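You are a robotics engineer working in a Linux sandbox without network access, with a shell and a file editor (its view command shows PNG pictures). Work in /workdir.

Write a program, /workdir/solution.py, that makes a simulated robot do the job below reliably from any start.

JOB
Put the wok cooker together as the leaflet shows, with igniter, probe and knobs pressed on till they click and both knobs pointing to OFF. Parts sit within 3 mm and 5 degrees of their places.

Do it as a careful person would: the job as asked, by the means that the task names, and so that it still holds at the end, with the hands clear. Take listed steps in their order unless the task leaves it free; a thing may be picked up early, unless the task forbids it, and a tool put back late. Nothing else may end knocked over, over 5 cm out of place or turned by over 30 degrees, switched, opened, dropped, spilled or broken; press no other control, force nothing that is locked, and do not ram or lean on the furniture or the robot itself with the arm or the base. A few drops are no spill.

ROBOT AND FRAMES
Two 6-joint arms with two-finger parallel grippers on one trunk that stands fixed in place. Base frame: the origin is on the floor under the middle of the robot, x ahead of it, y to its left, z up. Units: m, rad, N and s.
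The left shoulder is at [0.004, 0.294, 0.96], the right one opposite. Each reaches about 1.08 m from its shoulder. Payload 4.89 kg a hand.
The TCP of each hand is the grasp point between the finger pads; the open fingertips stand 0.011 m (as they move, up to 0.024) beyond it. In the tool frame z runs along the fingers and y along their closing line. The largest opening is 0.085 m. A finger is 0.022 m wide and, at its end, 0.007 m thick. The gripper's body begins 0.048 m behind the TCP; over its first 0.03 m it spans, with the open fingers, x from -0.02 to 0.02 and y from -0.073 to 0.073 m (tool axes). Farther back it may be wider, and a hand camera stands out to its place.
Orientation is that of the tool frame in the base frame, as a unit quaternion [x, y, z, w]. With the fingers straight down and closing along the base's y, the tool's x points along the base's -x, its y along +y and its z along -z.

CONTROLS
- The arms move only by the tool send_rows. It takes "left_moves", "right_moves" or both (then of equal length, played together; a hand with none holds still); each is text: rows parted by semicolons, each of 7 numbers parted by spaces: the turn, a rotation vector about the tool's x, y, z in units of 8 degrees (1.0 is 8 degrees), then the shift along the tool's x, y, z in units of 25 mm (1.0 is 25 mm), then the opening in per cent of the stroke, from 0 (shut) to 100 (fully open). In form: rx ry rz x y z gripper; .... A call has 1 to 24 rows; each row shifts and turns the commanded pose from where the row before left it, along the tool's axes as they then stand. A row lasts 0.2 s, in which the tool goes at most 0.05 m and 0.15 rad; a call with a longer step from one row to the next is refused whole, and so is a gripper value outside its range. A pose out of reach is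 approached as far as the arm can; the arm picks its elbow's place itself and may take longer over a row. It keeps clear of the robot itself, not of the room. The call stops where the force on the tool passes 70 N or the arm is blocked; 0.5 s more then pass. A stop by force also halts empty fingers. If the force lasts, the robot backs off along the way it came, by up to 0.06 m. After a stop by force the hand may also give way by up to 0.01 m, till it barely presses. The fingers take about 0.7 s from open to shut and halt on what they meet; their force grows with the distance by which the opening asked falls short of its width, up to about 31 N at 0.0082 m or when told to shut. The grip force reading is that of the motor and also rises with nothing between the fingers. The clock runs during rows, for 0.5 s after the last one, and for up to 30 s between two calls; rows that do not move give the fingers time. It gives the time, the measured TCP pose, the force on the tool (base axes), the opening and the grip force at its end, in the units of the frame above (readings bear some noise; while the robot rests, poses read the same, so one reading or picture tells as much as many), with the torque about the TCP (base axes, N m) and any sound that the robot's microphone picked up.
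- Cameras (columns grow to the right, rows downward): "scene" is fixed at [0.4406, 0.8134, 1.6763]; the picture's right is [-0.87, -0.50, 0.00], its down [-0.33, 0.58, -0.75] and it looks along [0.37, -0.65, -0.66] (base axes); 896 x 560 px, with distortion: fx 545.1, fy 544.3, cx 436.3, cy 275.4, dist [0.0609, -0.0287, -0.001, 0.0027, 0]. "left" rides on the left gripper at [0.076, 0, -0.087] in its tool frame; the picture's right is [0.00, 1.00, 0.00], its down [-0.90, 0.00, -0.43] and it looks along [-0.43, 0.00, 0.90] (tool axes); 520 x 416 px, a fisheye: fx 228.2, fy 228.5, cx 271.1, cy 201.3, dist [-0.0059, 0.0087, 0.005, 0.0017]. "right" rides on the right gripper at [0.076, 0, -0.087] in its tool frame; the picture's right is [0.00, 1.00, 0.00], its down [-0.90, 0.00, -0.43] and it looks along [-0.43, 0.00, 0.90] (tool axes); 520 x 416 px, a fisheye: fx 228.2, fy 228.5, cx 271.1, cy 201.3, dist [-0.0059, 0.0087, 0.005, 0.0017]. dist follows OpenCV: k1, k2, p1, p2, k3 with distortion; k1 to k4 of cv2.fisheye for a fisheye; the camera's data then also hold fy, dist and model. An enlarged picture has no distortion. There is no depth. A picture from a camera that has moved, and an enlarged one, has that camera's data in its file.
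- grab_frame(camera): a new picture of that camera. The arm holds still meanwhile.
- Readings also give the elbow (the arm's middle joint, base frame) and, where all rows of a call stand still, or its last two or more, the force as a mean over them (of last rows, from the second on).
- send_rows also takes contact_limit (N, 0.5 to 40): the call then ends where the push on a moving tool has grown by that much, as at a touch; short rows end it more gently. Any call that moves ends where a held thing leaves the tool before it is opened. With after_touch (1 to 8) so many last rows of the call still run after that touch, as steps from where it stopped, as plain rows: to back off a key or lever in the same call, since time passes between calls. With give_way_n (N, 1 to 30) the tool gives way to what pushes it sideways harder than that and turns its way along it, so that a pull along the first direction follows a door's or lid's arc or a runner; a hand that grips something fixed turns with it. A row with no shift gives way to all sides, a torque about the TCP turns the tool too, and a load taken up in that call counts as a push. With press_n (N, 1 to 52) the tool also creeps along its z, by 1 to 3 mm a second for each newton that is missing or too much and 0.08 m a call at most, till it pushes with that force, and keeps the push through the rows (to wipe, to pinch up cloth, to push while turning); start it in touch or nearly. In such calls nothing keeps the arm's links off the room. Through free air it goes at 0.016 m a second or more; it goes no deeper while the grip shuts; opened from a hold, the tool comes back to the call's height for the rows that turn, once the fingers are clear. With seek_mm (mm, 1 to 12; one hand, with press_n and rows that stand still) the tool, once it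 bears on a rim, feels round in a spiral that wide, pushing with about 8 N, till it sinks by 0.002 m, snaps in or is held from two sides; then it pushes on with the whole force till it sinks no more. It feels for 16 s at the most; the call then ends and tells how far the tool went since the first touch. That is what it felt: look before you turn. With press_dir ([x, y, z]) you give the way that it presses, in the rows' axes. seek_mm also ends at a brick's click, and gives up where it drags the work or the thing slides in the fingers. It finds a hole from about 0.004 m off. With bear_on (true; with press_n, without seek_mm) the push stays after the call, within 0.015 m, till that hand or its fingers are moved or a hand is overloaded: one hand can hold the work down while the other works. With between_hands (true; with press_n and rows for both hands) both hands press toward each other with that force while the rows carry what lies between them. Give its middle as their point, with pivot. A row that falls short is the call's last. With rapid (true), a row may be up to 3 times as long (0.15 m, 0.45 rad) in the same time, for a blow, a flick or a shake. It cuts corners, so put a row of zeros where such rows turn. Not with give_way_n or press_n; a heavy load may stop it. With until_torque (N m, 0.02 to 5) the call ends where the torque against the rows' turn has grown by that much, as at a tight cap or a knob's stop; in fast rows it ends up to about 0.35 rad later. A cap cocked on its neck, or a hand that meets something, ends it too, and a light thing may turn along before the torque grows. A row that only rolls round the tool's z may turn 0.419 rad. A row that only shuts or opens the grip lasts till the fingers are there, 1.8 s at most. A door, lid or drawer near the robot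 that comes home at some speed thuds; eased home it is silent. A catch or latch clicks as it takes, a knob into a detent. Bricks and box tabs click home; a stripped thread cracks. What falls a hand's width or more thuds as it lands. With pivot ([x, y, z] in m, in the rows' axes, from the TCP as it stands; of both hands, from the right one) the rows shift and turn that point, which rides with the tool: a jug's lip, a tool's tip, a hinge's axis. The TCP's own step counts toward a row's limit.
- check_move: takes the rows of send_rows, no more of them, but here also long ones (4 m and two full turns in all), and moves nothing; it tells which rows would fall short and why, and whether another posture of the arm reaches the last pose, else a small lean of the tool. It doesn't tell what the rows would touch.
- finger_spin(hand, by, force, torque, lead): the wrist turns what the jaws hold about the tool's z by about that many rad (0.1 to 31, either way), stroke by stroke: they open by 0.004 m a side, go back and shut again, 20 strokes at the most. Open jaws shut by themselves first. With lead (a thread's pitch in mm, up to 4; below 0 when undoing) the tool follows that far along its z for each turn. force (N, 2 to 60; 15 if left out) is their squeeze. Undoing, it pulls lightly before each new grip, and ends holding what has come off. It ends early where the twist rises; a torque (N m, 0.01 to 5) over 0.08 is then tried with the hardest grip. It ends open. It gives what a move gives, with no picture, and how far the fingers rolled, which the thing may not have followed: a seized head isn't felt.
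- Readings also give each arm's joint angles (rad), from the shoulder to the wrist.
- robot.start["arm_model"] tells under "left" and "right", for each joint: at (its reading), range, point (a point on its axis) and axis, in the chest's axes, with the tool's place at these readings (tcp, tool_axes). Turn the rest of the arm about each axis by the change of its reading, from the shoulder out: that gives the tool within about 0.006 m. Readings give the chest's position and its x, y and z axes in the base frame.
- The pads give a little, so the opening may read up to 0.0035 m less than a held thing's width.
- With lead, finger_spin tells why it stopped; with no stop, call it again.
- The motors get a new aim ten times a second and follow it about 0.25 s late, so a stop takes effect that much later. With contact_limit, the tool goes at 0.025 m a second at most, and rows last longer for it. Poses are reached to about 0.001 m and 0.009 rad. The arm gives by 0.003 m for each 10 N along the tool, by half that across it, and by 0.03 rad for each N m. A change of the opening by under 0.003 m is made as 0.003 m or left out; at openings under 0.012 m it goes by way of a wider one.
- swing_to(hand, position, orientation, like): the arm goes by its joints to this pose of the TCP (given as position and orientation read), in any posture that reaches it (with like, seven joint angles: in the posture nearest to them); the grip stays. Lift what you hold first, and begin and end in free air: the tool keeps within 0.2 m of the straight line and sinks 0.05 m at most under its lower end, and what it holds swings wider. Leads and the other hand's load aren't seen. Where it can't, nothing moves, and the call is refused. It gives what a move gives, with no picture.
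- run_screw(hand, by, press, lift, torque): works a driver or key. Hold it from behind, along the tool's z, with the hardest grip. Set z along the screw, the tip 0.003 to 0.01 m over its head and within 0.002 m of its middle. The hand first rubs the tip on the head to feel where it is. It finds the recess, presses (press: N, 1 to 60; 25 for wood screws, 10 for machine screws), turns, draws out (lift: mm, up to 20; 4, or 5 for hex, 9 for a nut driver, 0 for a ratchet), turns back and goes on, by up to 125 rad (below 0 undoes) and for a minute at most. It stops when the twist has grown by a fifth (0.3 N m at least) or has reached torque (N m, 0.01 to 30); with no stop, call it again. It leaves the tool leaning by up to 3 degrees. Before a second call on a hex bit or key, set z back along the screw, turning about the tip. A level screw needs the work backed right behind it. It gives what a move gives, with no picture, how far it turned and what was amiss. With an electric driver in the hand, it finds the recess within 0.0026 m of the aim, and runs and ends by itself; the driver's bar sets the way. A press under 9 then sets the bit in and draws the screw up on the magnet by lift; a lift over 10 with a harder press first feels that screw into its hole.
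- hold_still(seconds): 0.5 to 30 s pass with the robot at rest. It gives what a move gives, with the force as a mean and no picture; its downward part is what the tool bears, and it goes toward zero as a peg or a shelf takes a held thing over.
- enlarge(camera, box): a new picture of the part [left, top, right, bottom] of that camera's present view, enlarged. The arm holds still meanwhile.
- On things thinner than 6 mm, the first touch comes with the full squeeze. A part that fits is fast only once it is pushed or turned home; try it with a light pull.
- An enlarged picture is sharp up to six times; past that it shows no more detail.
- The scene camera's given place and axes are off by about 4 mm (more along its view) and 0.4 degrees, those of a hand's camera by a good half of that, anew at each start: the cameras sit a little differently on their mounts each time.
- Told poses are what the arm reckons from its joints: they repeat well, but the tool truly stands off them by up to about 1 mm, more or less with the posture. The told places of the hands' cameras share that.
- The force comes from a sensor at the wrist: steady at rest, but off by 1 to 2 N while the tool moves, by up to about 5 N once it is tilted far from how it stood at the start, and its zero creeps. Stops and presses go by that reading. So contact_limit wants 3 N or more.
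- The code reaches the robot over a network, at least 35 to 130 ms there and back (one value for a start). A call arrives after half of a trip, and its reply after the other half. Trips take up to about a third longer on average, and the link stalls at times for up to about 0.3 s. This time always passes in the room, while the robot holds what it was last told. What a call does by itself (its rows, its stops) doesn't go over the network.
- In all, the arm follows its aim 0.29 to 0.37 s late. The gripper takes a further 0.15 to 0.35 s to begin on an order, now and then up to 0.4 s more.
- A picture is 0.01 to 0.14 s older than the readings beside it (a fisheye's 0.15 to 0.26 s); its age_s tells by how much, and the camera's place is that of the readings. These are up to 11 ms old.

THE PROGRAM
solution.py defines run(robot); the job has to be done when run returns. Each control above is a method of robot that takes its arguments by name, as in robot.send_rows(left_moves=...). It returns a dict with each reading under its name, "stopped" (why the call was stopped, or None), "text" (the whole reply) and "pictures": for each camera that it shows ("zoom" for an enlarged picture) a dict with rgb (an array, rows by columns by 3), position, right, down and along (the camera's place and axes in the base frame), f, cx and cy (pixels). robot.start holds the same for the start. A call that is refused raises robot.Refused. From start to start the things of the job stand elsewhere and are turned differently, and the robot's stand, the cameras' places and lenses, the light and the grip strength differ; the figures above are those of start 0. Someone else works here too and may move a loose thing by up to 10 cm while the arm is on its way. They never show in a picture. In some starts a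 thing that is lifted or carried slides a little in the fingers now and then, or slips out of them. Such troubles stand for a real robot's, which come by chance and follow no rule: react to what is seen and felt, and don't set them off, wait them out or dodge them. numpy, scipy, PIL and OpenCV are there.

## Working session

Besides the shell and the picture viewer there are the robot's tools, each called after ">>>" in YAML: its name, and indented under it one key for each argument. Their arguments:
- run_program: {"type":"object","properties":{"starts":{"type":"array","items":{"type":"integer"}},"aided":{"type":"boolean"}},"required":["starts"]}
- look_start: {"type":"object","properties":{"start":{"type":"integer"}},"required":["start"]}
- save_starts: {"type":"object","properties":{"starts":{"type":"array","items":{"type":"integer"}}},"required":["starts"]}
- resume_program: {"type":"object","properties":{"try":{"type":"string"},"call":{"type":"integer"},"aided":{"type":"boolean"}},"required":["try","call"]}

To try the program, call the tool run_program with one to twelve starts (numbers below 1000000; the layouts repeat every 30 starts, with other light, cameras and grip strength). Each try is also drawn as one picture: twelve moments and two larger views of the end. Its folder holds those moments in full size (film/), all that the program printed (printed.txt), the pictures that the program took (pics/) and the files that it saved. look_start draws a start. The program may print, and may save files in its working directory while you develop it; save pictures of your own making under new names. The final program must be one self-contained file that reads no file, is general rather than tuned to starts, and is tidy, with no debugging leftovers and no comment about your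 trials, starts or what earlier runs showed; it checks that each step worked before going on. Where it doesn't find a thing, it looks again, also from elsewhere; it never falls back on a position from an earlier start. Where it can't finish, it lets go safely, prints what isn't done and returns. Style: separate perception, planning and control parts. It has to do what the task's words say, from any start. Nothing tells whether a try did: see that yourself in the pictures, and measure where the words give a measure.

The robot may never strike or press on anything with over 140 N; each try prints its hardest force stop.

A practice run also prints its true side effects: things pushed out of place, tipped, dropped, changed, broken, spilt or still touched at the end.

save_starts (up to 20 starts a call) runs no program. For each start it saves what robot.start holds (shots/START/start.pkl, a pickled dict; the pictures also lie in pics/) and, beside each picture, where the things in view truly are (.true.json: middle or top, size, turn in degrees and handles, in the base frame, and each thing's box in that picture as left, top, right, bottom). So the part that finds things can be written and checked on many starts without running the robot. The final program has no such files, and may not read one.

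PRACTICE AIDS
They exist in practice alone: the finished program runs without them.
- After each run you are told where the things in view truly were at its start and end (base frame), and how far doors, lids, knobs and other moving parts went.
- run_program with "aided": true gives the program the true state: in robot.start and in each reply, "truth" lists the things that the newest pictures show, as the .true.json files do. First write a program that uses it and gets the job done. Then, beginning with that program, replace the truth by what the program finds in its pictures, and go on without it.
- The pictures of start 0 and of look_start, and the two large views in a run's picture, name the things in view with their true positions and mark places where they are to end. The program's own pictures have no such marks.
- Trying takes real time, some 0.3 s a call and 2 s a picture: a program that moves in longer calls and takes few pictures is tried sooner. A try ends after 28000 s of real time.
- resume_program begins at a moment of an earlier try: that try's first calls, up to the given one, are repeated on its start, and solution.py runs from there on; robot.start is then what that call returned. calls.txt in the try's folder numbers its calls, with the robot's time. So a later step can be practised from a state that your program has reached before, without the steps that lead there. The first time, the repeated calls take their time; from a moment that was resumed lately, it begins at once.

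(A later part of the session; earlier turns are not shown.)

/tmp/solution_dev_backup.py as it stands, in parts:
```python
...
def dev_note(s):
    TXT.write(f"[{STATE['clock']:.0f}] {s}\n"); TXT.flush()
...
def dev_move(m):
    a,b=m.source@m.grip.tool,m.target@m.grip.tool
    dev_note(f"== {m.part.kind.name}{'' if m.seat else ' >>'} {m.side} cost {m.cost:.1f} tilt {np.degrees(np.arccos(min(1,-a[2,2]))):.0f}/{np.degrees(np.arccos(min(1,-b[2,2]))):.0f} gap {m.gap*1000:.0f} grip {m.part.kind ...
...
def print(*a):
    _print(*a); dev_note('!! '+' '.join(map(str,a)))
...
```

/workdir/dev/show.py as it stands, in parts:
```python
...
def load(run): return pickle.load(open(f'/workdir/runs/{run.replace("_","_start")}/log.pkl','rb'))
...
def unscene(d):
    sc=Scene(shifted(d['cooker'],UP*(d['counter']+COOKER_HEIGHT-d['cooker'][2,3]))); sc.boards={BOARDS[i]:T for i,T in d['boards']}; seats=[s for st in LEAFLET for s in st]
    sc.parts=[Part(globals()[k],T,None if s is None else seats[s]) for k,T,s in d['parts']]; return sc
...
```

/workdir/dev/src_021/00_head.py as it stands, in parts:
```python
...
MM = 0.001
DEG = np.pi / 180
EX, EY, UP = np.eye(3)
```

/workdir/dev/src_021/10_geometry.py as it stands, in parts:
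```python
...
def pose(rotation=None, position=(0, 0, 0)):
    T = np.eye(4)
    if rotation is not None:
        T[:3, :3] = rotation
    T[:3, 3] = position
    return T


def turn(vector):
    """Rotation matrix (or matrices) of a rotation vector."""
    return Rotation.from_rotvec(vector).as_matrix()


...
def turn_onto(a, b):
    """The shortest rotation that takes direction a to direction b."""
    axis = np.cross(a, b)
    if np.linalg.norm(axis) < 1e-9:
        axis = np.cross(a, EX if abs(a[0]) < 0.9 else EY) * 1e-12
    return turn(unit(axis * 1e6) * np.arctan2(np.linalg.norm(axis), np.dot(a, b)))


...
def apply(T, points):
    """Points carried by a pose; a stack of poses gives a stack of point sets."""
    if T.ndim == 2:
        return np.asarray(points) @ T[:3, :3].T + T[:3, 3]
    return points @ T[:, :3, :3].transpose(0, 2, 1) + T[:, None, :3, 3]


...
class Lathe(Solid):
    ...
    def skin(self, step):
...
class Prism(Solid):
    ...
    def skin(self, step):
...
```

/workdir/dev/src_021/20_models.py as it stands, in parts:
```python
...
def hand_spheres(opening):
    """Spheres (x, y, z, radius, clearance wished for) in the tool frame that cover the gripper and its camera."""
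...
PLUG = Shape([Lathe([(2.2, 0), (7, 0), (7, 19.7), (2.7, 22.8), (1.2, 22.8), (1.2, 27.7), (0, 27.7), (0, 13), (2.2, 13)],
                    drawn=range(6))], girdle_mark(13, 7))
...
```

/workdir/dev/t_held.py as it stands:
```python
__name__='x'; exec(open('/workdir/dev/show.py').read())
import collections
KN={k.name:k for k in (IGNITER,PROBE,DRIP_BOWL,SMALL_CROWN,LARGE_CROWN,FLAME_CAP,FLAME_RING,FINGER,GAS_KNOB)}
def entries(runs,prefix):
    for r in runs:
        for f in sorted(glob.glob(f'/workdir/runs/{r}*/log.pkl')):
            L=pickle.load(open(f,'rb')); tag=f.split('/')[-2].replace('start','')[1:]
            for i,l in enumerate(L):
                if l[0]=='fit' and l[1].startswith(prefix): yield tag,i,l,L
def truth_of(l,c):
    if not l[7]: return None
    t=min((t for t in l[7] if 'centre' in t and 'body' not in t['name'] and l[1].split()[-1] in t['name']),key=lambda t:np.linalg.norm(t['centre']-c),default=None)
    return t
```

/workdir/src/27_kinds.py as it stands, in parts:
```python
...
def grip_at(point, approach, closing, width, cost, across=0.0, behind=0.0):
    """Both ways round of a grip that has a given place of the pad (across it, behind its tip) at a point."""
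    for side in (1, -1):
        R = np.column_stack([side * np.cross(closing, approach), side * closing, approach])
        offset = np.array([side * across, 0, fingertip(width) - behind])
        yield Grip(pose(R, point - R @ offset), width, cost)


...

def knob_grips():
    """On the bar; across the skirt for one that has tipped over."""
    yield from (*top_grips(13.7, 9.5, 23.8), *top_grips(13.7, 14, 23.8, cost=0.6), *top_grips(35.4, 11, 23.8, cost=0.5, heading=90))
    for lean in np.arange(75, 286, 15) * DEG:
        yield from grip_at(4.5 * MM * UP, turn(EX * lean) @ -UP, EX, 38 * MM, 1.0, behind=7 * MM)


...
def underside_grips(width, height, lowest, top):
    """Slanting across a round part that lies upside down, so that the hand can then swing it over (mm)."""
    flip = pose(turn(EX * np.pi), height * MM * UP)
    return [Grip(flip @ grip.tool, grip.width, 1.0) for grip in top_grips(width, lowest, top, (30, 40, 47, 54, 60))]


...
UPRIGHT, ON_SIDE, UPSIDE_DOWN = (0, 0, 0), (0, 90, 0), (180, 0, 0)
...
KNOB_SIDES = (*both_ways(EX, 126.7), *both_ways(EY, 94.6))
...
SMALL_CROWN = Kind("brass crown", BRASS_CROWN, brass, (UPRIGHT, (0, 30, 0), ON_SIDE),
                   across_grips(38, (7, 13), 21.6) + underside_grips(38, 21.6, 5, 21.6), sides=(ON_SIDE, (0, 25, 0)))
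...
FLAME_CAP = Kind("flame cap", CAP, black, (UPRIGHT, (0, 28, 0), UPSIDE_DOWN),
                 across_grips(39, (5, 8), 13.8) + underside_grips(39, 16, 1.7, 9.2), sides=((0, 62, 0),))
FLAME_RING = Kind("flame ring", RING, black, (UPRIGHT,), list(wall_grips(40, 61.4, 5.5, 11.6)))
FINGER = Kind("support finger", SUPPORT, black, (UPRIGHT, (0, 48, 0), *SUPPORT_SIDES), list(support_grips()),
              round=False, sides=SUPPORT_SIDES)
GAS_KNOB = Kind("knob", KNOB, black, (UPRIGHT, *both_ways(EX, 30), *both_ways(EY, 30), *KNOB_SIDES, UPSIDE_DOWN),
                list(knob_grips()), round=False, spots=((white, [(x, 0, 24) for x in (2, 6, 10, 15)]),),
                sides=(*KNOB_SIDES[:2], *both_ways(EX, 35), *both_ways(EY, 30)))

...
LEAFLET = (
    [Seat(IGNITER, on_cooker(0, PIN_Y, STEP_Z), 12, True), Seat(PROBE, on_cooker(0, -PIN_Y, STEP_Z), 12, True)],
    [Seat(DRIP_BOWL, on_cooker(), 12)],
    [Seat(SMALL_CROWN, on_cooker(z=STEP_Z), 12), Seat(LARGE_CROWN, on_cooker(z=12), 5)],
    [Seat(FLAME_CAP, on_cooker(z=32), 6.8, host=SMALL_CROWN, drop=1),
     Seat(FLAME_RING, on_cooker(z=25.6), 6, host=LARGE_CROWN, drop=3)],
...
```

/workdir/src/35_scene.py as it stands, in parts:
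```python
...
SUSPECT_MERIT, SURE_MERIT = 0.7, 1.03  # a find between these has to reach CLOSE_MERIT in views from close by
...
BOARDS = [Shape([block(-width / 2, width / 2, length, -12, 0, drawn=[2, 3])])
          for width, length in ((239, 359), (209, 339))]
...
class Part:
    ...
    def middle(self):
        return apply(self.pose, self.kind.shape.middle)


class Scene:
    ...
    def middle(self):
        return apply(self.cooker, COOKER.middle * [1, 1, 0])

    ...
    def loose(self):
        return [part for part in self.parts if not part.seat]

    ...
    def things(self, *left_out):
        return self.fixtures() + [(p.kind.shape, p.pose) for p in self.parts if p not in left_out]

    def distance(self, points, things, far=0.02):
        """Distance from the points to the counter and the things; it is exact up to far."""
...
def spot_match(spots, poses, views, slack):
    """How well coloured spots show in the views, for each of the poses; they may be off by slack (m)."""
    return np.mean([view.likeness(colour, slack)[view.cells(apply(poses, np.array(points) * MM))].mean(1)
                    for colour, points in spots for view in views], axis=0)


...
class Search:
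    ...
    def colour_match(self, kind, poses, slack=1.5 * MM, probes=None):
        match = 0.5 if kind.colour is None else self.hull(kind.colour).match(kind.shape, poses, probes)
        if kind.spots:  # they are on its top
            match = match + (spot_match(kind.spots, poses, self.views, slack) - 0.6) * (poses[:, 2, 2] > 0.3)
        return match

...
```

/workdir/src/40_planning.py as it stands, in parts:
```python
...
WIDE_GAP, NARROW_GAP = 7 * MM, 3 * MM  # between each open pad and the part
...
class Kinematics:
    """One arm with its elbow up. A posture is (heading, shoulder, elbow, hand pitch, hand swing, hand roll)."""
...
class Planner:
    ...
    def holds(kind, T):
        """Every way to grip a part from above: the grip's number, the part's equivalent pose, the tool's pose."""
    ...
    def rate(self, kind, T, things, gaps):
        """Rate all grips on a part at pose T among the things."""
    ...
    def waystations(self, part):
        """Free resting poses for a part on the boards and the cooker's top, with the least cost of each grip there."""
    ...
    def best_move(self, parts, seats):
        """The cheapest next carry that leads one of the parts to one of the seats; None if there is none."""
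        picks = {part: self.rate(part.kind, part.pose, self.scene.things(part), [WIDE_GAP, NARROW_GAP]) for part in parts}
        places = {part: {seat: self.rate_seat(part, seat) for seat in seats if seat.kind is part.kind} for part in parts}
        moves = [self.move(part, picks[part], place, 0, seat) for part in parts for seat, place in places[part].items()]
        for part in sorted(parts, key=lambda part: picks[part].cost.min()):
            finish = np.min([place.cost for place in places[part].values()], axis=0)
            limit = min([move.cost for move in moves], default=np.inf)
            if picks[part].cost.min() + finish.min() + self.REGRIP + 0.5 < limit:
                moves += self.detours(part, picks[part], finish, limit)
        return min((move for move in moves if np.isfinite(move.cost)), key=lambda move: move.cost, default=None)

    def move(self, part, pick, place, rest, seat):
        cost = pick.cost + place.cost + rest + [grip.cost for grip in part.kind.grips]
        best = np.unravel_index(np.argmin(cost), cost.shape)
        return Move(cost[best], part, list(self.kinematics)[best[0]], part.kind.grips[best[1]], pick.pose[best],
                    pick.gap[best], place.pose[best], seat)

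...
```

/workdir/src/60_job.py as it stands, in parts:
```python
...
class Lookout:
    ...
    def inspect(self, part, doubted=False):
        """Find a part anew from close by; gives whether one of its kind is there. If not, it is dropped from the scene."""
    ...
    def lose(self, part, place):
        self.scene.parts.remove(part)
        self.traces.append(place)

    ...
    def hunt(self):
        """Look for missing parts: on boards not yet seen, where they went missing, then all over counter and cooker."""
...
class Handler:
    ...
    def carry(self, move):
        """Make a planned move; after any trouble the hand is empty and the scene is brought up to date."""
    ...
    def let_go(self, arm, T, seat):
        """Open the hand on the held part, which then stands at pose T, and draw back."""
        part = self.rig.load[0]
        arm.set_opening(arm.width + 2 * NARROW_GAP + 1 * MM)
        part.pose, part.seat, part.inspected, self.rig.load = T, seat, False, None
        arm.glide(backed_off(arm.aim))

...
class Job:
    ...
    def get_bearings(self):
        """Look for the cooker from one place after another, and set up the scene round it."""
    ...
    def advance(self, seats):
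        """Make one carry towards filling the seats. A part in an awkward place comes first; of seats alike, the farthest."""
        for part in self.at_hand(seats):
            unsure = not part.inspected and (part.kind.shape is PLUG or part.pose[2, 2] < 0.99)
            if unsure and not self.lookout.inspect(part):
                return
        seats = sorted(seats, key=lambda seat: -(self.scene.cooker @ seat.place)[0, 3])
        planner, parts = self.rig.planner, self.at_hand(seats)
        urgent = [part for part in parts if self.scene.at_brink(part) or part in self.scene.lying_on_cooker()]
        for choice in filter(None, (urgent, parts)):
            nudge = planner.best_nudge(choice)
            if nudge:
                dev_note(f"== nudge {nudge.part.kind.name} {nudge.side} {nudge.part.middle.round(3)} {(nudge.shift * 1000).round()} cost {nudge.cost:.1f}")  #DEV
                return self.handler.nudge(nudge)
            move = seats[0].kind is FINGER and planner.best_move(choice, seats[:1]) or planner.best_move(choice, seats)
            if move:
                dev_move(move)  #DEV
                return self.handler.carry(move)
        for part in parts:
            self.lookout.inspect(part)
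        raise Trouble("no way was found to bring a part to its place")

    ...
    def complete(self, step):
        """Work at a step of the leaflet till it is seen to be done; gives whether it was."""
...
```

```bash
cd /workdir; cat > dev/t_over.py <<'E'
exec(open('/workdir/dev/t_held.py').read())
import time
kin={s:Kinematics(s,[0,0,.96]) for s in('left','right')}
rng=np.random.default_rng(int(sys.argv[2]) if len(sys.argv)>2 else 0)
cases={'k':[(GAS_KNOB,(126.7,0,0)),(GAS_KNOB,(-126.7,0,0)),(GAS_KNOB,(0,94.6,0)),(GAS_KNOB,(180,0,0))],'c':[(FLAME_CAP,(180,0,0))],'b':[(SMALL_CROWN,(0,90,0)),(SMALL_CROWN,(180,0,0))],'s':[(FINGER,(0,-103.5,0)),(FINGER,(94.5,0,0))]}
tilt=lambda T:round(np.degrees(np.arccos(np.clip(T[2,2],-1,1))))
for run in ('022_3001','022_3096','022_3289','022_3225')[:int(sys.argv[3]) if len(sys.argv)>3 else 4]:
    L=load(run)
    for kind,rest in sum((cases[c] for c in sys.argv[1]),[]):
        l=[l for l in L if l[0]=='fit' and l[1]=='pick '+kind.name][0]; sc=unscene(l[6]); P=Planner(sc,kin)
        p=min((q for q in sc.loose() if q.kind is kind),key=lambda q:np.linalg.norm(q.middle-apply(l[3],kind.shape.middle)))
        step=[s for s in LEAFLET if any(x.kind is kind for x in s)][0]; seats=[s for s in step if not any(q.seat is s for q in sc.parts)]
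        shape,B=min(sc.boards.items(),key=lambda b:np.linalg.norm(b[1][:3,3]-p.middle))
        while True:
            R=turn(UP*rng.uniform(0,6.3))@turn(np.array(rest)*DEG); sk=kind.shape.skin(2*MM)@R.T
            T=pose(R,B[:3,3]+[*rng.uniform(-.08,.08,2),-sk[:,2].min()])
            if sc.distance(apply(T,kind.shape.skin(3*MM))+12*MM*UP*0,[(q.kind.shape,q.pose) for q in sc.parts if q is not p]).min()>0.008: break
        p.pose=T; out=f'{run} {kind.name} {rest}: '; t=time.time()
        for k in range(5):
            m=P.best_move([p],seats)
            if not m: out+='NONE'; break
            out+=f"[{m.side[0]} c{m.cost:.1f} h{180-tilt(m.source@m.grip.tool)}/{180-tilt(m.target@m.grip.tool)} ->{tilt(m.target)} z{m.target[2,3]:.2f}{' SEAT' if m.seat else ''}] "
            if m.seat: break
            p.pose=m.target
            if 1<tilt(p.pose)<70 and kind is not FINGER:
                foot=apply(p.pose,kind.shape.skin(2*MM))[:,2].min()
                p.pose=pose(turn_onto(p.pose[:3,2],UP)@p.pose[:3,:3],[*p.middle[:2],foot])
        print(out,round(time.time()-t),flush=True)
E
(timeout 550 python3 dev/t_over.py k 0 3 > /tmp/o1 2>&1 &  timeout 550 python3 dev/t_over.py cb 0 3 > /tmp/o2 2>&1; wait); cat /tmp/o1 /tmp/o2
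```

```text
022_3001 knob (126.7, 0, 0): [l c3.8 h52/40 ->35 z0.92] [l c0.1 h0/0 ->0 z0.96 SEAT]  8
022_3001 knob (-126.7, 0, 0): [l c6.8 h7/7 ->127 z0.93] [l c3.8 h52/40 ->35 z0.92] [l c0.1 h0/0 ->0 z0.96 SEAT]  15
022_3001 knob (0, 94.6, 0): [r c1.3 h59/36 ->0 z0.96 SEAT]  0
022_3001 knob (180, 0, 0): [r c7.0 h30/23 ->127 z0.93] [r c3.8 h52/40 ->35 z0.92] [l c0.1 h0/0 ->0 z0.96 SEAT]  14
022_3096 knob (126.7, 0, 0): [r c3.8 h52/40 ->35 z0.92] [l c0.1 h12/12 ->0 z0.96 SEAT]  7
022_3096 knob (-126.7, 0, 0): [l c4.2 h37/55 ->35 z0.92] [l c0.2 h0/0 ->0 z0.96 SEAT]  8
022_3096 knob (0, 94.6, 0): NONE 0
022_3096 knob (180, 0, 0): [l c7.3 h15/38 ->127 z0.93] [l c3.8 h52/40 ->35 z0.92] [l c0.1 h0/0 ->0 z0.96 SEAT]  11
022_3289 knob (126.7, 0, 0): [l c4.2 h52/40 ->35 z0.92] [l c0.1 h0/0 ->0 z0.96 SEAT]  7
022_3289 knob (-126.7, 0, 0): [r c6.9 h7/7 ->127 z0.93] [r c3.9 h52/40 ->35 z0.92] [l c0.1 h0/0 ->0 z0.96 SEAT]  13
022_3289 knob (0, 94.6, 0): [l c1.2 h59/36 ->0 z0.96 SEAT]  0
022_3289 knob (180, 0, 0): [r c7.4 h15/38 ->127 z0.93] [l c3.8 h52/40 ->35 z0.92] [l c0.1 h0/0 ->0 z0.96 SEAT]  12
022_3001 flame cap (180, 0, 0): NONE 2
022_3001 brass crown (0, 90, 0): [l c2.5 h30/60 ->0 z0.98 SEAT]  0
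022_3001 brass crown (180, 0, 0): [l c4.3 h47/43 ->90 z0.93] [l c0.8 h54/36 ->0 z0.98 SEAT]  5
022_3096 flame cap (180, 0, 0): NONE 2
022_3096 brass crown (0, 90, 0): [l c1.7 h30/60 ->0 z0.98 SEAT]  0
022_3096 brass crown (180, 0, 0): [l c4.4 h40/50 ->90 z0.93] [l c0.8 h54/36 ->0 z0.98 SEAT]  4
022_3289 flame cap (180, 0, 0): NONE 2
022_3289 brass crown (0, 90, 0): [l c4.3 h36/36 ->90 z0.93] [l c0.9 h54/36 ->0 z0.98 SEAT]  4
022_3289 brass crown (180, 0, 0): [l c4.7 h47/43 ->90 z0.93] [l c0.9 h54/36 ->0 z0.98 SEAT]  4
```

```bash
cd /workdir; cat > /tmp/a.py <<'E'
exec(open('/workdir/dev/t_held.py').read())
kin={s:Kinematics(s,[0,0,.96]) for s in('left','right')}
L=load('022_3001'); kind=FLAME_CAP
l=[l for l in L if l[0]=='fit' and l[1]=='pick '+kind.name][0]; sc=unscene(l[6]); P=Planner(sc,kin)
p=[q for q in sc.loose() if q.kind is kind][0]
B=sc.boards[BOARDS[1]]
p.pose=pose(turn(EX*np.pi),B[:3,3]+[0,0.1,0.016])
r=P.rate(kind,p.pose,sc.things(p),[WIDE_GAP,NARROW_GAP]); print(r.cost[:,-10:].round(1))
st,b=P.waystations(p); t=np.array([s[2,2]<.9 for s in st]); print(len(st),t.sum()); print(b[t].min(0)[:,-10:].round(1)); print(b[t].min((0,1))[:44].round(1))
for g in kind.grips[-10:]:
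    T=pose(turn(EY*62*DEG))
    idx,poses,tools=P.holds(kind,T); m=idx==[x is g for x in kind.grips].index(True)
    sk=apply(T,kind.shape.skin(2*MM))[:,2].min()
    if m.any():
        sp=hand_spheres(0.045); low=[(apply(t,sp[:,:3])[:,2]-sp[:,3]).min()-sk for t in tools[m]]; k=np.argmax(low); print(np.degrees(np.arccos(-tools[m][k][2,2])).round(),round(low[k]*1000,1),tools[m][k][2,0].round(2))
E
python3 /tmp/a.py
```

```text
[[0.3 0.3 0.4 0.3 0.5 0.4 0.7 1.  1.  inf]
 [0.3 0.3 0.3 0.3 0.4 0.4 0.5 1.  1.  inf]]
1111 1027
[[inf inf inf inf inf inf inf inf inf inf]
 [inf inf inf inf inf inf inf inf inf inf]]
[0.5 0.5 0.3 0.3 0.3 0.3 0.2 0.2 0.2 0.2 0.1 0.1 0.1 0.1 0.  0.  0.  0.  0.  0.  0.  0.  0.5 0.5 0.3 0.3 0.3 0.3 0.2 0.2 0.2 0.2 0.1 0.1 0.1 0.1 0.  0.  0.  0.  0.  0.  0.  0. ]
78.0 -63.4 -0.98
78.0 -24.8 0.98
71.0 -47.4 -0.95
71.0 -10.2 0.95
64.0 -30.8 -0.9
64.0 -0.1 0.9
58.0 -16.3 -0.85
58.0 -0.1 0.85
```

```bash
cd /workdir; python3 - <<'E'
def sub(f,a,b):
    s=open(f).read(); assert s.count(a)==1,(f,a,s.count(a)); open(f,'w').write(s.replace(a,b))
K='src/27_kinds.py'
sub(K,"sides=((0, 62, 0),))","sides=((0, 73, 0),))")
sub(K,"(30, 40, 47, 54, 60))]","(30, 40, 47, 54, 61))]")
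sub(K,"""    for lean in np.arange(75, 286, 15) * DEG:
        yield from grip_at(4.5 * MM * UP, turn(EX * lean) @ -UP, EX, 38 * MM, 1.0, behind=7 * MM)
""","""    for closing, leans in ((EX, range(75, 286, 15)), (EY, (75, 95, 120, -75, -95, -120))):
        for lean in leans:
            yield from grip_at(4.5 * MM * UP, turn(closing * lean * DEG) @ -UP, closing, 38 * MM, 1.0, behind=7 * MM)
""")
sub(K,"sides=(*KNOB_SIDES[:2], ","sides=(*KNOB_SIDES, ")
P='src/40_planning.py'
sub(P,"""        moves = [self.move(part, picks[part], place, 0, seat) for part in parts for seat, place in places[part].items()]
""","""        moves = [self.move(part, picks[part], place, 0, seat) for part in parts for seat, place in places[part].items()
                 if part.kind.shows_heading(part.pose)]
""")
sub(K,"""

def knob_grips():""","""
    def shows_heading(self, poses):
        \"\"\"Whether its spots, if it has any, face up.\"\"\"
        return (poses[..., 2, 2] > 0.3) | (not self.spots)


def knob_grips():""")
S='src/35_scene.py'
sub(S,"""        if kind.spots:  # they are on its top
            match = match + (spot_match(kind.spots, poses, self.views, slack) - 0.6) * (poses[:, 2, 2] > 0.3)
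""","""        if kind.spots:
            match = match + (spot_match(kind.spots, poses, self.views, slack) - 0.6) * kind.shows_heading(poses)
""")
J='src/60_job.py'
sub(J,"""            unsure = not part.inspected and (part.kind.shape is PLUG or part.pose[2, 2] < 0.99)
            if unsure and not self.lookout.inspect(part):
""","""            unsure = part.kind.shape is PLUG or part.pose[2, 2] < 0.99 or part.merit < SURE_MERIT
            if unsure and not part.inspected and not self.lookout.inspect(part):
""")
sub(J,"part.pose, part.seat, part.inspected, self.rig.load = T, seat, False, None","part.pose, part.seat, part.merit, part.inspected, self.rig.load = T, seat, 0, False, None")
E
python3 dev/build.py; python3 /tmp/a.py | head -5; (timeout 550 python3 dev/t_over.py k 1 3 > /tmp/o1 2>&1 &  timeout 550 python3 dev/t_over.py cs 0 4 > /tmp/o2 2>&1; wait); cat /tmp/o1 /tmp/o2
```

```text
built 2539
[[0.3 0.3 0.4 0.3 0.5 0.4 0.7 1.  4.  inf]
 [0.3 0.3 0.3 0.3 0.4 0.4 0.5 1.  1.3 inf]]
1131 1047
[[inf inf inf 0.6 inf 0.4 inf 0.3 0.3 0.3]
 [inf inf inf 0.6 inf 0.4 inf 0.3 0.3 0.3]]
022_3001 knob (126.7, 0, 0): [r c4.4 h37/55 ->35 z0.92] [l c0.1 h0/0 ->0 z0.96 SEAT]  11
022_3001 knob (-126.7, 0, 0): [l c4.3 h37/55 ->35 z0.92] [l c0.1 h0/0 ->0 z0.96 SEAT]  10
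022_3001 knob (0, 94.6, 0): [r c2.9 h59/6 ->30 z0.92] [r c0.0 h0/0 ->0 z0.96 SEAT]  10
022_3001 knob (180, 0, 0): [l c4.8 h60/25 ->95 z0.93] [l c2.7 h59/6 ->30 z0.92] [l c0.0 h0/0 ->0 z0.96 SEAT]  18
022_3096 knob (126.7, 0, 0): [l c4.4 h37/55 ->35 z0.92] [l c0.1 h0/0 ->0 z0.96 SEAT]  9
022_3096 knob (-126.7, 0, 0): [l c3.8 h52/40 ->35 z0.92] [l c0.1 h0/0 ->0 z0.96 SEAT]  9
022_3096 knob (0, 94.6, 0): [l c3.8 h35/30 ->30 z0.92] [r c0.1 h0/0 ->0 z0.96 SEAT]  8
022_3096 knob (180, 0, 0): [r c5.0 h60/25 ->95 z0.93] [r c2.8 h59/6 ->30 z0.92] [l c0.0 h0/0 ->0 z0.96 SEAT]  18
022_3289 knob (126.7, 0, 0): [l c4.4 h37/55 ->35 z0.92] [l c0.1 h0/0 ->0 z0.96 SEAT]  9
022_3289 knob (-126.7, 0, 0): [r c6.9 h7/7 ->127 z0.93] [r c3.9 h52/40 ->35 z0.92] [l c0.1 h0/0 ->0 z0.96 SEAT]  17
022_3289 knob (0, 94.6, 0): [r c4.0 h0/0 ->95 z0.93] [r c2.8 h59/6 ->30 z0.92] [r c0.1 h12/12 ->0 z0.96 SEAT]  17
022_3289 knob (180, 0, 0): [l c7.0 h30/23 ->127 z0.93] [l c3.8 h52/40 ->35 z0.92] [l c0.1 h0/0 ->0 z0.96 SEAT]  16
022_3001 flame cap (180, 0, 0): NONE 3
022_3001 support finger (0, -103.5, 0): [l c2.3 h53/50 ->0 z0.96 SEAT]  0
022_3001 support finger (94.5, 0, 0): [l c1.7 h34/60 ->0 z0.96 SEAT]  0
022_3096 flame cap (180, 0, 0): [l c5.3 h61/46 ->73 z0.93] [l c1.2 h49/24 ->0 z0.99 SEAT]  2
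022_3096 support finger (0, -103.5, 0): [r c4.7 h4/4 ->104 z0.94] [l c1.7 h53/50 ->0 z0.96 SEAT]  2
022_3096 support finger (94.5, 0, 0): [l c1.9 h52/43 ->0 z0.96 SEAT]  0
022_3289 flame cap (180, 0, 0): NONE 2
022_3289 support finger (0, -103.5, 0): [r c5.0 h11/11 ->104 z0.94] [l c1.7 h53/50 ->0 z0.96 SEAT]  3
022_3289 support finger (94.5, 0, 0): [r c2.1 h44/51 ->0 z0.96 SEAT]  0
022_3225 flame cap (180, 0, 0): [l c5.4 h47/60 ->73 z0.93] [l c1.2 h49/24 ->0 z0.99 SEAT]  2
022_3225 support finger (0, -103.5, 0): [r c4.4 h53/50 ->0 z0.96 SEAT]  3
022_3225 support finger (94.5, 0, 0): [r c1.8 h52/43 ->0 z0.96 SEAT]  0
```

```bash
cd /workdir; python3 - <<'E'
def sub(f,a,b):
    s=open(f).read(); assert s.count(a)==1,(f,a,s.count(a)); open(f,'w').write(s.replace(a,b))
K='src/27_kinds.py'
sub(K,"sides=((0, 73, 0),))","sides=((0, 73, 0), UPSIDE_DOWN))")
sub(K,"(30, 40, 47, 54, 61))]","(0, 25, 40, 47, 61))]")
sub(K,"Slanting across a round part that lies upside down, so that the hand can then swing it over (mm).","Across a round part that lies upside down; from the slanting ones the hand can swing it over (mm).")
E
cat > dev/inject2.py <<'E'
# overturn parts on purpose, forget them, then let the job recover
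def _plan_over(P,part,rest):
    kind=part.kind; keep=kind.sides,part.pose; best=None
    pick=P.rate(kind,part.pose,P.scene.things(part),[WIDE_GAP,NARROW_GAP])
    kind.sides=rest; R0=turn(np.array(rest[0])*DEG); part.pose=pose(R0,part.pose[:3,3])
    st,b=P.waystations(part); kind.sides,part.pose=keep
    tot=(b+pick.cost).min((1,2))+np.array([0 if abs(s[2,2]-R0[2,2])<1e-3 and s[2,3]<P.scene.counter+.055 else np.inf for s in st])
    tot+=np.array([2*np.linalg.norm(s[:2,3]-part.pose[:2,3]) for s in st])
    for k in np.argsort(tot)[:40]:
        if not np.isfinite(tot[k]): break
        m=P.move(part,pick,P.rate(kind,st[k],P.scene.things(part),[WIDE_GAP]),0,None)
        if np.isfinite(m.cost) and (best is None or m.cost<best.cost): best=m
        if best and best.cost<3: break
    return best
def _overturn(job,part,rests):
    for rest in rests:
        m=_plan_over(job.rig.planner,part,rest)
        if not m: dev_note(f'no way to overturn {part.kind.name} {rest}'); break
        dev_move(m)
        try: job.handler.carry(m)
        except Trouble as t: dev_note(f'inject trouble {t}'); break
        if rest is not rests[-1]:
            kind=part.kind; job.lookout.inspect(part); part=job.scene.parts[-1]
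            if part.kind is not kind: return
    if part in job.scene.parts: job.lookout.lose(part,part.middle)
def _run(job):
    job.get_bearings(); job.lookout.hunt(); sc=job.scene
    odd=int(round(sc.cooker[1,3]/0.05))%2
    get=lambda k:[p for p in sc.loose() if p.kind is k and p.pose[2,2]>0.9]
    tests=[(SMALL_CROWN,[[((0,90,0),)],[((0,90,0),),((0,160,0),)]][odd],LEAFLET[2][:1]),(FLAME_CAP,[((0,109,0),)],LEAFLET[3][:1]),
           (GAS_KNOB,[[((0,94.6,0),(0,-94.6,0)),((126.7,0,0),)][:1],[((108,0,0),(-108,0,0))]][odd],LEAFLET[5][:1]),
           (GAS_KNOB,[[((108,0,0),(-108,0,0))],[((0,94.6,0),(0,-94.6,0)),((0,165,0),(0,-165,0))]][odd],LEAFLET[5])]
    for kind,rests,step in tests:
        if get(kind): _overturn(job,get(kind)[0],rests)
        print(kind.name,'recovered:',job.complete(step))
Job.run=_run
E
python3 dev/build.py dev/inject2.py; cat dev/build.py; cat > /tmp/a.py <<'E'
exec(open('/workdir/dev/t_held.py').read())
class Job0: pass
exec(open('/workdir/dev/inject2.py').read().replace('Job.run=_run',''))
kin={s:Kinematics(s,[0,0,.96]) for s in('left','right')}
for run in ('022_3001','022_3225'):
    L=load(run); l=[l for l in L if l[0]=='found' and l[1]=='left'][0]; sc=unscene(l[3]); P=Planner(sc,kin)
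    for kind,rest in ((SMALL_CROWN,((0,90,0),)),(FLAME_CAP,((0,109,0),)),(GAS_KNOB,((0,94.6,0),(0,-94.6,0))),(GAS_KNOB,((108,0,0),(-108,0,0)))):
        p=[q for q in sc.loose() if q.kind is kind][0]; m=_plan_over(P,p,rest); print(run,kind.name,rest,m and (m.cost,m.target[:3,3].round(3)),flush=True)
E
python3 /tmp/a.py
```

```text
built 2578
import sys,glob
final='final' in sys.argv
src=''.join(open(f).read() for f in sorted(glob.glob('/workdir/src/*.py')))
if final: src=''.join(l for l in src.splitlines(True) if '#DEV' not in l)
else:
    src+='\n\n'+open('/workdir/dev/hooks.py').read()
    for extra in sys.argv[1:]: src+='\n\n'+(open(extra).read() if extra.endswith('.py') else extra)+'\n'
compile(src,'solution.py','exec'); open('/workdir/solution.py','w').write(src); print('built',len(src.splitlines()))
022_3001 brass crown ((0, 90, 0),) (np.float64(0.8797552919253977), array([0.546, 0.329, 0.931]))
022_3001 flame cap ((0, 109, 0),) (np.float64(1.5341379024558084), array([ 0.58 , -0.201,  0.935]))
022_3001 knob ((0, 94.6, 0), (0, -94.6, 0)) (np.float64(1.3022120417803709), array([ 0.571, -0.224,  0.932]))
022_3001 knob ((108, 0, 0), (-108, 0, 0)) None
022_3225 brass crown ((0, 90, 0),) (np.float64(0.8615978272997773), array([0.56 , 0.43 , 0.931]))
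022_3225 flame cap ((0, 109, 0),) (np.float64(2.026488173110242), array([ 0.616, -0.1  ,  0.934]))
022_3225 knob ((0, 94.6, 0), (0, -94.6, 0)) (np.float64(1.2361204430202382), array([ 0.604, -0.037,  0.931]))
022_3225 knob ((108, 0, 0), (-108, 0, 0)) None
```

```bash
cd /workdir; python3 - <<'E'
s=open('dev/inject2.py').read()
a=s.index("           (GAS_KNOB,[[((0,94.6"); b=s.index("    for kind,rests,step in tests")
s=s[:a]+"""           (GAS_KNOB,[[END,DOWN_,SIDE],[END]][odd],LEAFLET[5][:1]),(GAS_KNOB,[[END,DOWN_],[END,DOWN_,SIDE]][odd],LEAFLET[5])]
"""+s[b:]
s=s.replace("def _run(job):","END=((0,94.6,0),(0,-94.6,0)); DOWN_=((0,178,0),); SIDE=((126.7,0,0),(-126.7,0,0))\ndef _run(job):")
open('dev/inject2.py','w').write(s)
E
python3 dev/build.py dev/inject2.py
```

```text
built 2578
```

>>> run_program:
  starts: [1,15,17,19]
  aided: true

```text
start 1: the program ran to its end; ended at 422 s after 217 calls; force stops 0; side effects: none; picture: runs/023_start1/film.png
truly, at the start (base frame, m): wok cooker body middle [0.715, 0.135, 0.945], turned -90.0 degrees; drip bowl middle [0.669, 0.544, 0.92], turned -155.0 degrees; large grey crown middle [0.671, 0.342, 0.922], turned 102.0 degrees; small brass crown middle [0.504, 0.289, 0.918], turned -161.0 degrees; black flame ring middle [0.644, -0.092, 0.918], turned -87.0 degrees; black flame cap middle [0.501, -0.028, 0.92], turned -49.0 degrees; wok support finger middle [0.678, -0.205, 0.944], turned 23.0 degrees; wok support finger middle [0.645, -0.293, 0.944], turned -87.0 degrees; wok support finger middle [0.566, -0.306, 0.944], turned -62.0 degrees; wok support finger middle [0.724, -0.312, 0.944], turned 110.0 degrees; white igniter middle [0.508, 0.544, 0.919], turned 98.0 degrees; copper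 flame probe middle [0.542, 0.386, 0.919], turned -133.0 degrees; black gas knob middle [0.505, -0.335, 0.92], turned 12.0 degrees; black gas knob middle [0.533, -0.122, 0.924], turned -87.0 degrees; small drying board middle [0.613, -0.192, 0.906], turned -87.0 degrees; large drying board middle [0.63, 0.464, 0.906], turned -88.0 degrees
truly, at the end (base frame, m): wok cooker body middle [0.715, 0.135, 0.945], turned -90.0 degrees; drip bowl middle [0.669, 0.544, 0.92], turned -155.0 degrees; large grey crown middle [0.671, 0.342, 0.922], turned 102.0 degrees; small brass crown middle [0.732, 0.135, 0.99], turned 156.0 degrees; black flame ring middle [0.644, -0.092, 0.918], turned -87.0 degrees; black flame cap middle [0.732, 0.134, 1.002], turned -99.0 degrees; wok support finger middle [0.678, -0.205, 0.944], turned 23.0 degrees; wok support finger middle [0.645, -0.293, 0.944], turned -87.0 degrees; wok support finger middle [0.566, -0.306, 0.944], turned -62.0 degrees; wok support finger middle [0.724, -0.312, 0.944], turned 110.0 degrees; white igniter middle [0.487, 0.548, 0.907], turned 176.0 degrees; copper flame probe middle [0.539, 0.389, 0.919], turned 143.0 degrees; black gas knob middle [0.579, 0.175, 0.974], turned -91.0 degrees; black gas knob middle [0.579, 0.095, 0.974], turned -90.0 degrees; small drying board middle [0.613, -0.192, 0.906], turned -87.0 degrees; large drying board middle [0.63, 0.464, 0.906], turned -88.0 degrees
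truly, parts that move: left pan cupboard door turns from 0 (shut) to 94 (open) degrees: 0 at the start, 0 to 0 on the way, 0 at the end; top drawer unit drawer slides from 0 (shut) to 475 (open) mm: 0 at the start, 0 to 0 on the way, 0 at the end
brass crown recovered: True
flame cap recovered: True
knob recovered: True
knob recovered: True
clock 421 real 485 cpu 44

start 15: the program ran to its end; ended at 842 s after 416 calls; force stops 0; side effects: none; picture: runs/023_start15/film.png
truly, at the start (base frame, m): wok cooker body middle [0.765, 0.235, 0.945], turned -90.0 degrees; drip bowl middle [0.738, 0.656, 0.92], turned -71.0 degrees; large grey crown middle [0.718, 0.457, 0.922], turned -90.0 degrees; small brass crown middle [0.557, 0.405, 0.923], turned -142.0 degrees; black flame ring middle [0.706, -0.002, 0.918], turned -93.0 degrees; black flame cap middle [0.593, -0.09, 0.92], turned -93.0 degrees; wok support finger middle [0.745, -0.144, 0.944], turned -48.0 degrees; wok support finger middle [0.665, -0.216, 0.944], turned -94.0 degrees; wok support finger middle [0.631, -0.198, 0.944], turned -93.0 degrees; wok support finger middle [0.577, -0.195, 0.944], turned -93.0 degrees; white igniter middle [0.569, 0.672, 0.919], turned -164.0 degrees; copper flame probe middle [0.634, 0.427, 0.919], turned 141.0 degrees; black gas knob middle [0.559, 0.056, 0.92], turned 25.0 degrees; black gas knob middle [0.592, -0.02, 0.924], turned -93.0 degrees
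truly, at the end (base frame, m): wok cooker body middle [0.765, 0.235, 0.945], turned -90.0 degrees; drip bowl middle [0.738, 0.656, 0.92], turned -70.0 degrees; large grey crown middle [0.718, 0.457, 0.922], turned -90.0 degrees; small brass crown middle [0.781, 0.236, 0.99], turned 123.0 degrees; black flame ring middle [0.706, -0.002, 0.918], turned -93.0 degrees; black flame cap middle [0.781, 0.235, 1.009], turned 89.0 degrees; wok support finger middle [0.745, -0.144, 0.944], turned -48.0 degrees; wok support finger middle [0.665, -0.216, 0.944], turned -94.0 degrees; wok support finger middle [0.631, -0.198, 0.944], turned -93.0 degrees; wok support finger middle [0.577, -0.195, 0.944], turned -93.0 degrees; white igniter middle [0.568, 0.676, 0.919], turned 104.0 degrees; copper flame probe middle [0.631, 0.424, 0.919], turned -131.0 degrees; black gas knob middle [0.629, 0.275, 0.974], turned -91.0 degrees; black gas knob middle [0.612, -0.038, 0.931], turned -120.0 degrees; small drying board middle [0.665, -0.097, 0.906], turned -93.0 degrees; new grease filter middle [0.99, -0.243, 0.904], its own corners [[0.812, 0.017, 0.905], [0.812, -0.505, 0.905], [1.169, -0.505, 0.904], [1.169, 0.018, 0.905]], 100% lying open
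truly, parts that move: left pan cupboard door turns from 0 (shut) to 94 (open) degrees: 0 at the start, 0 to 0 on the way, 0 at the end; top drawer unit drawer slides from 0 (shut) to 475 (open) mm: 0 at the start, 0 to 0 on the way, 0 at the end; right pan cupboard door turns from 0 (shut) to 94 (open) degrees: 0 at the start, 0 to 0 on the way, 0 at the end
brass crown recovered: True
flame cap recovered: True
knob recovered: True
Trouble: the knob is not as it was seen.
Trouble: the knob is not as it was seen.
Trouble: the knob is not as it was seen.
Trouble: the knob is not as it was seen.
Trouble: the knob is not as it was seen.
Trouble: the knob is not as it was seen.
Trouble: the knob is not as it was seen.
Trouble: the knob is not as it was seen.
Trouble: the knob is not as it was seen.
Trouble: the knob is not as it was seen.
Trouble: the knob is not as it was seen.
Trouble: the knob is not as it was seen.
Trouble: the knob is not as it was seen.
knob recovered: False
clock 841 real 957 cpu 140

start 17: the program ran to its end; ended at 1047 s after 492 calls; force stops 0; side effects: none; picture: runs/023_start17/film.png
truly, at the start (base frame, m): wok cooker body middle [0.715, 0.185, 0.945], turned -90.0 degrees; drip bowl middle [0.677, 0.583, 0.92], turned -79.0 degrees; large grey crown middle [0.668, 0.407, 0.922], turned -90.0 degrees; small brass crown middle [0.576, 0.347, 0.923], turned 74.0 degrees; black flame ring middle [0.678, -0.09, 0.918], turned 18.0 degrees; black flame cap middle [0.554, -0.145, 0.92], turned 34.0 degrees; wok support finger middle [0.67, -0.302, 0.944], turned 22.0 degrees; wok support finger middle [0.671, 0.022, 0.944], turned -11.0 degrees; wok support finger middle [0.578, -0.238, 0.944], turned -90.0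 degrees; wok support finger middle [0.525, -0.27, 0.944], turned -77.0 degrees; white igniter middle [0.48, 0.446, 0.907], turned 26.0 degrees; copper flame probe middle [0.542, 0.405, 0.919], turned -38.0 degrees; black gas knob middle [0.489, -0.145, 0.92], turned -5.0 degrees; black gas knob middle [0.528, -0.062, 0.924], turned -90.0 degrees; small drying board middle [0.605, -0.135, 0.906], turned -90.0 degrees
truly, at the end (base frame, m): wok cooker body middle [0.715, 0.185, 0.945], turned -90.0 degrees; drip bowl middle [0.677, 0.583, 0.92], turned -79.0 degrees; large grey crown middle [0.668, 0.407, 0.922], turned -90.0 degrees; small brass crown middle [0.731, 0.184, 0.99], turned 95.0 degrees; black flame ring middle [0.678, -0.09, 0.918], turned 18.0 degrees; black flame cap middle [0.731, 0.184, 1.002], turned 49.0 degrees; wok support finger middle [0.67, -0.302, 0.944], turned 22.0 degrees; wok support finger middle [0.671, 0.022, 0.944], turned -11.0 degrees; wok support finger middle [0.578, -0.238, 0.944], turned -90.0 degrees; wok support finger middle [0.525, -0.27, 0.944], turned -77.0 degrees; white igniter middle [0.48, 0.446, 0.907], turned 26.0 degrees; copper flame probe middle [0.542, 0.405, 0.919], turned -38.0 degrees; black gas knob middle [0.579, 0.225, 0.974], turned -90.0 degrees; black gas knob middle [0.547, -0.076, 0.925], turned -32.0 degrees; small drying board middle [0.605, -0.135, 0.906], turned -90.0 degrees; new carbon filter middle [0.928, -0.305, 0.902], its own corners [[0.749, -0.045, 0.902], [0.75, -0.567, 0.902], [1.107, -0.568, 0.902], [1.108, -0.044, 0.902]], 100% lying open
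truly, parts that move: top drawer unit drawer slides from 0 (shut) to 475 (open) mm: 0 at the start, 0 to 0 on the way, 0 at the end; right pan cupboard door turns from 0 (shut) to 94 (open) degrees: 0 at the start, 0 to 0 on the way, 0 at the end
brass crown recovered: True
flame cap recovered: True
Trouble: the knob is not as it was seen.
knob recovered: True
Trouble: the knob is not as it was seen.
Trouble: the knob is not as it was seen.
Trouble: the knob is not as it was seen.
Trouble: the knob is not as it was seen.
Trouble: the knob is not as it was seen.
Trouble: the knob is not as it was seen.
Trouble: the knob is not as it was seen.
Trouble: the grip on the knob failed.
Trouble: the knob is not as it was seen.
Trouble: the knob is not as it was seen.
Trouble: the knob is not as it was seen.
Trouble: the knob is not as it was seen.
Trouble: the knob is not as it was seen.
Trouble: the knob is not as it was seen.
Trouble: the knob is not as it was seen.
Trouble: the knob is not as it was seen.
knob recovered: False
clock 1047 real 1141 cpu 166

start 19: the program ran to its end; ended at 557 s after 281 calls; force stops 0; side effects: none; picture: runs/023_start19/film.png
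truly, at the start (base frame, m): wok cooker body middle [0.915, 0.085, 0.945], turned -90.0 degrees; drip bowl middle [0.924, 0.522, 0.92], turned 180.0 degrees; large grey crown middle [0.883, 0.319, 0.922], turned -171.0 degrees; small brass crown middle [0.705, 0.296, 0.923], turned 97.0 degrees; black flame ring middle [0.883, -0.142, 0.918], turned -179.0 degrees; black flame cap middle [0.721, -0.239, 0.92], turned -91.0 degrees; wok support finger middle [0.895, -0.418, 0.944], turned 104.0 degrees; wok support finger middle [0.818, -0.346, 0.944], turned -91.0 degrees; wok support finger middle [0.707, -0.181, 0.944], turned 170.0 degrees; wok support finger middle [0.707, -0.315, 0.944], turned -122.0 degrees; white igniter middle [0.784, 0.244, 0.919], turned 138.0 degrees; copper flame probe middle [0.734, 0.498, 0.919], turned 151.0 degrees; black gas knob middle [0.794, -0.245, 0.924], turned -156.0 degrees; black gas knob middle [0.702, -0.401, 0.924], turned -92.0 degrees; small drying board middle [0.792, -0.243, 0.906], turned -91.0 degrees
truly, at the end (base frame, m): wok cooker body middle [0.915, 0.085, 0.945], turned -90.0 degrees; drip bowl middle [0.924, 0.522, 0.92], turned 180.0 degrees; large grey crown middle [0.883, 0.319, 0.922], turned -171.0 degrees; small brass crown middle [0.931, 0.085, 0.99], turned -45.0 degrees; black flame ring middle [0.883, -0.142, 0.918], turned -179.0 degrees; black flame cap middle [0.931, 0.085, 1.002], turned -96.0 degrees; wok support finger middle [0.895, -0.418, 0.944], turned 104.0 degrees; wok support finger middle [0.818, -0.346, 0.944], turned -91.0 degrees; wok support finger middle [0.707, -0.181, 0.944], turned 170.0 degrees; wok support finger middle [0.707, -0.315, 0.944], turned -122.0 degrees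; white igniter middle [0.786, 0.247, 0.919], turned 49.0 degrees; copper flame probe middle [0.736, 0.501, 0.919], turned 61.0 degrees; black gas knob middle [0.779, 0.045, 0.974], turned -90.0 degrees; black gas knob middle [0.779, 0.125, 0.974], turned -91.0 degrees; small drying board middle [0.792, -0.243, 0.906], turned -91.0 degrees; large drying board middle [0.817, 0.415, 0.906], turned -92.0 degrees
truly, parts that move: left pan cupboard door turns from 0 (shut) to 94 (open) degrees: 0 at the start, 0 to 0 on the way, 0 at the end; top drawer unit drawer slides from 0 (shut) to 475 (open) mm: 0 at the start, 0 to 0 on the way, 0 at the end; right pan cupboard door turns from 0 (shut) to 94 (open) degrees: 0 at the start, 0 to 0 on the way, 0 at the end
brass crown recovered: True
flame cap recovered: True
knob recovered: True
knob recovered: True
clock 556 real 622 cpu 58
```

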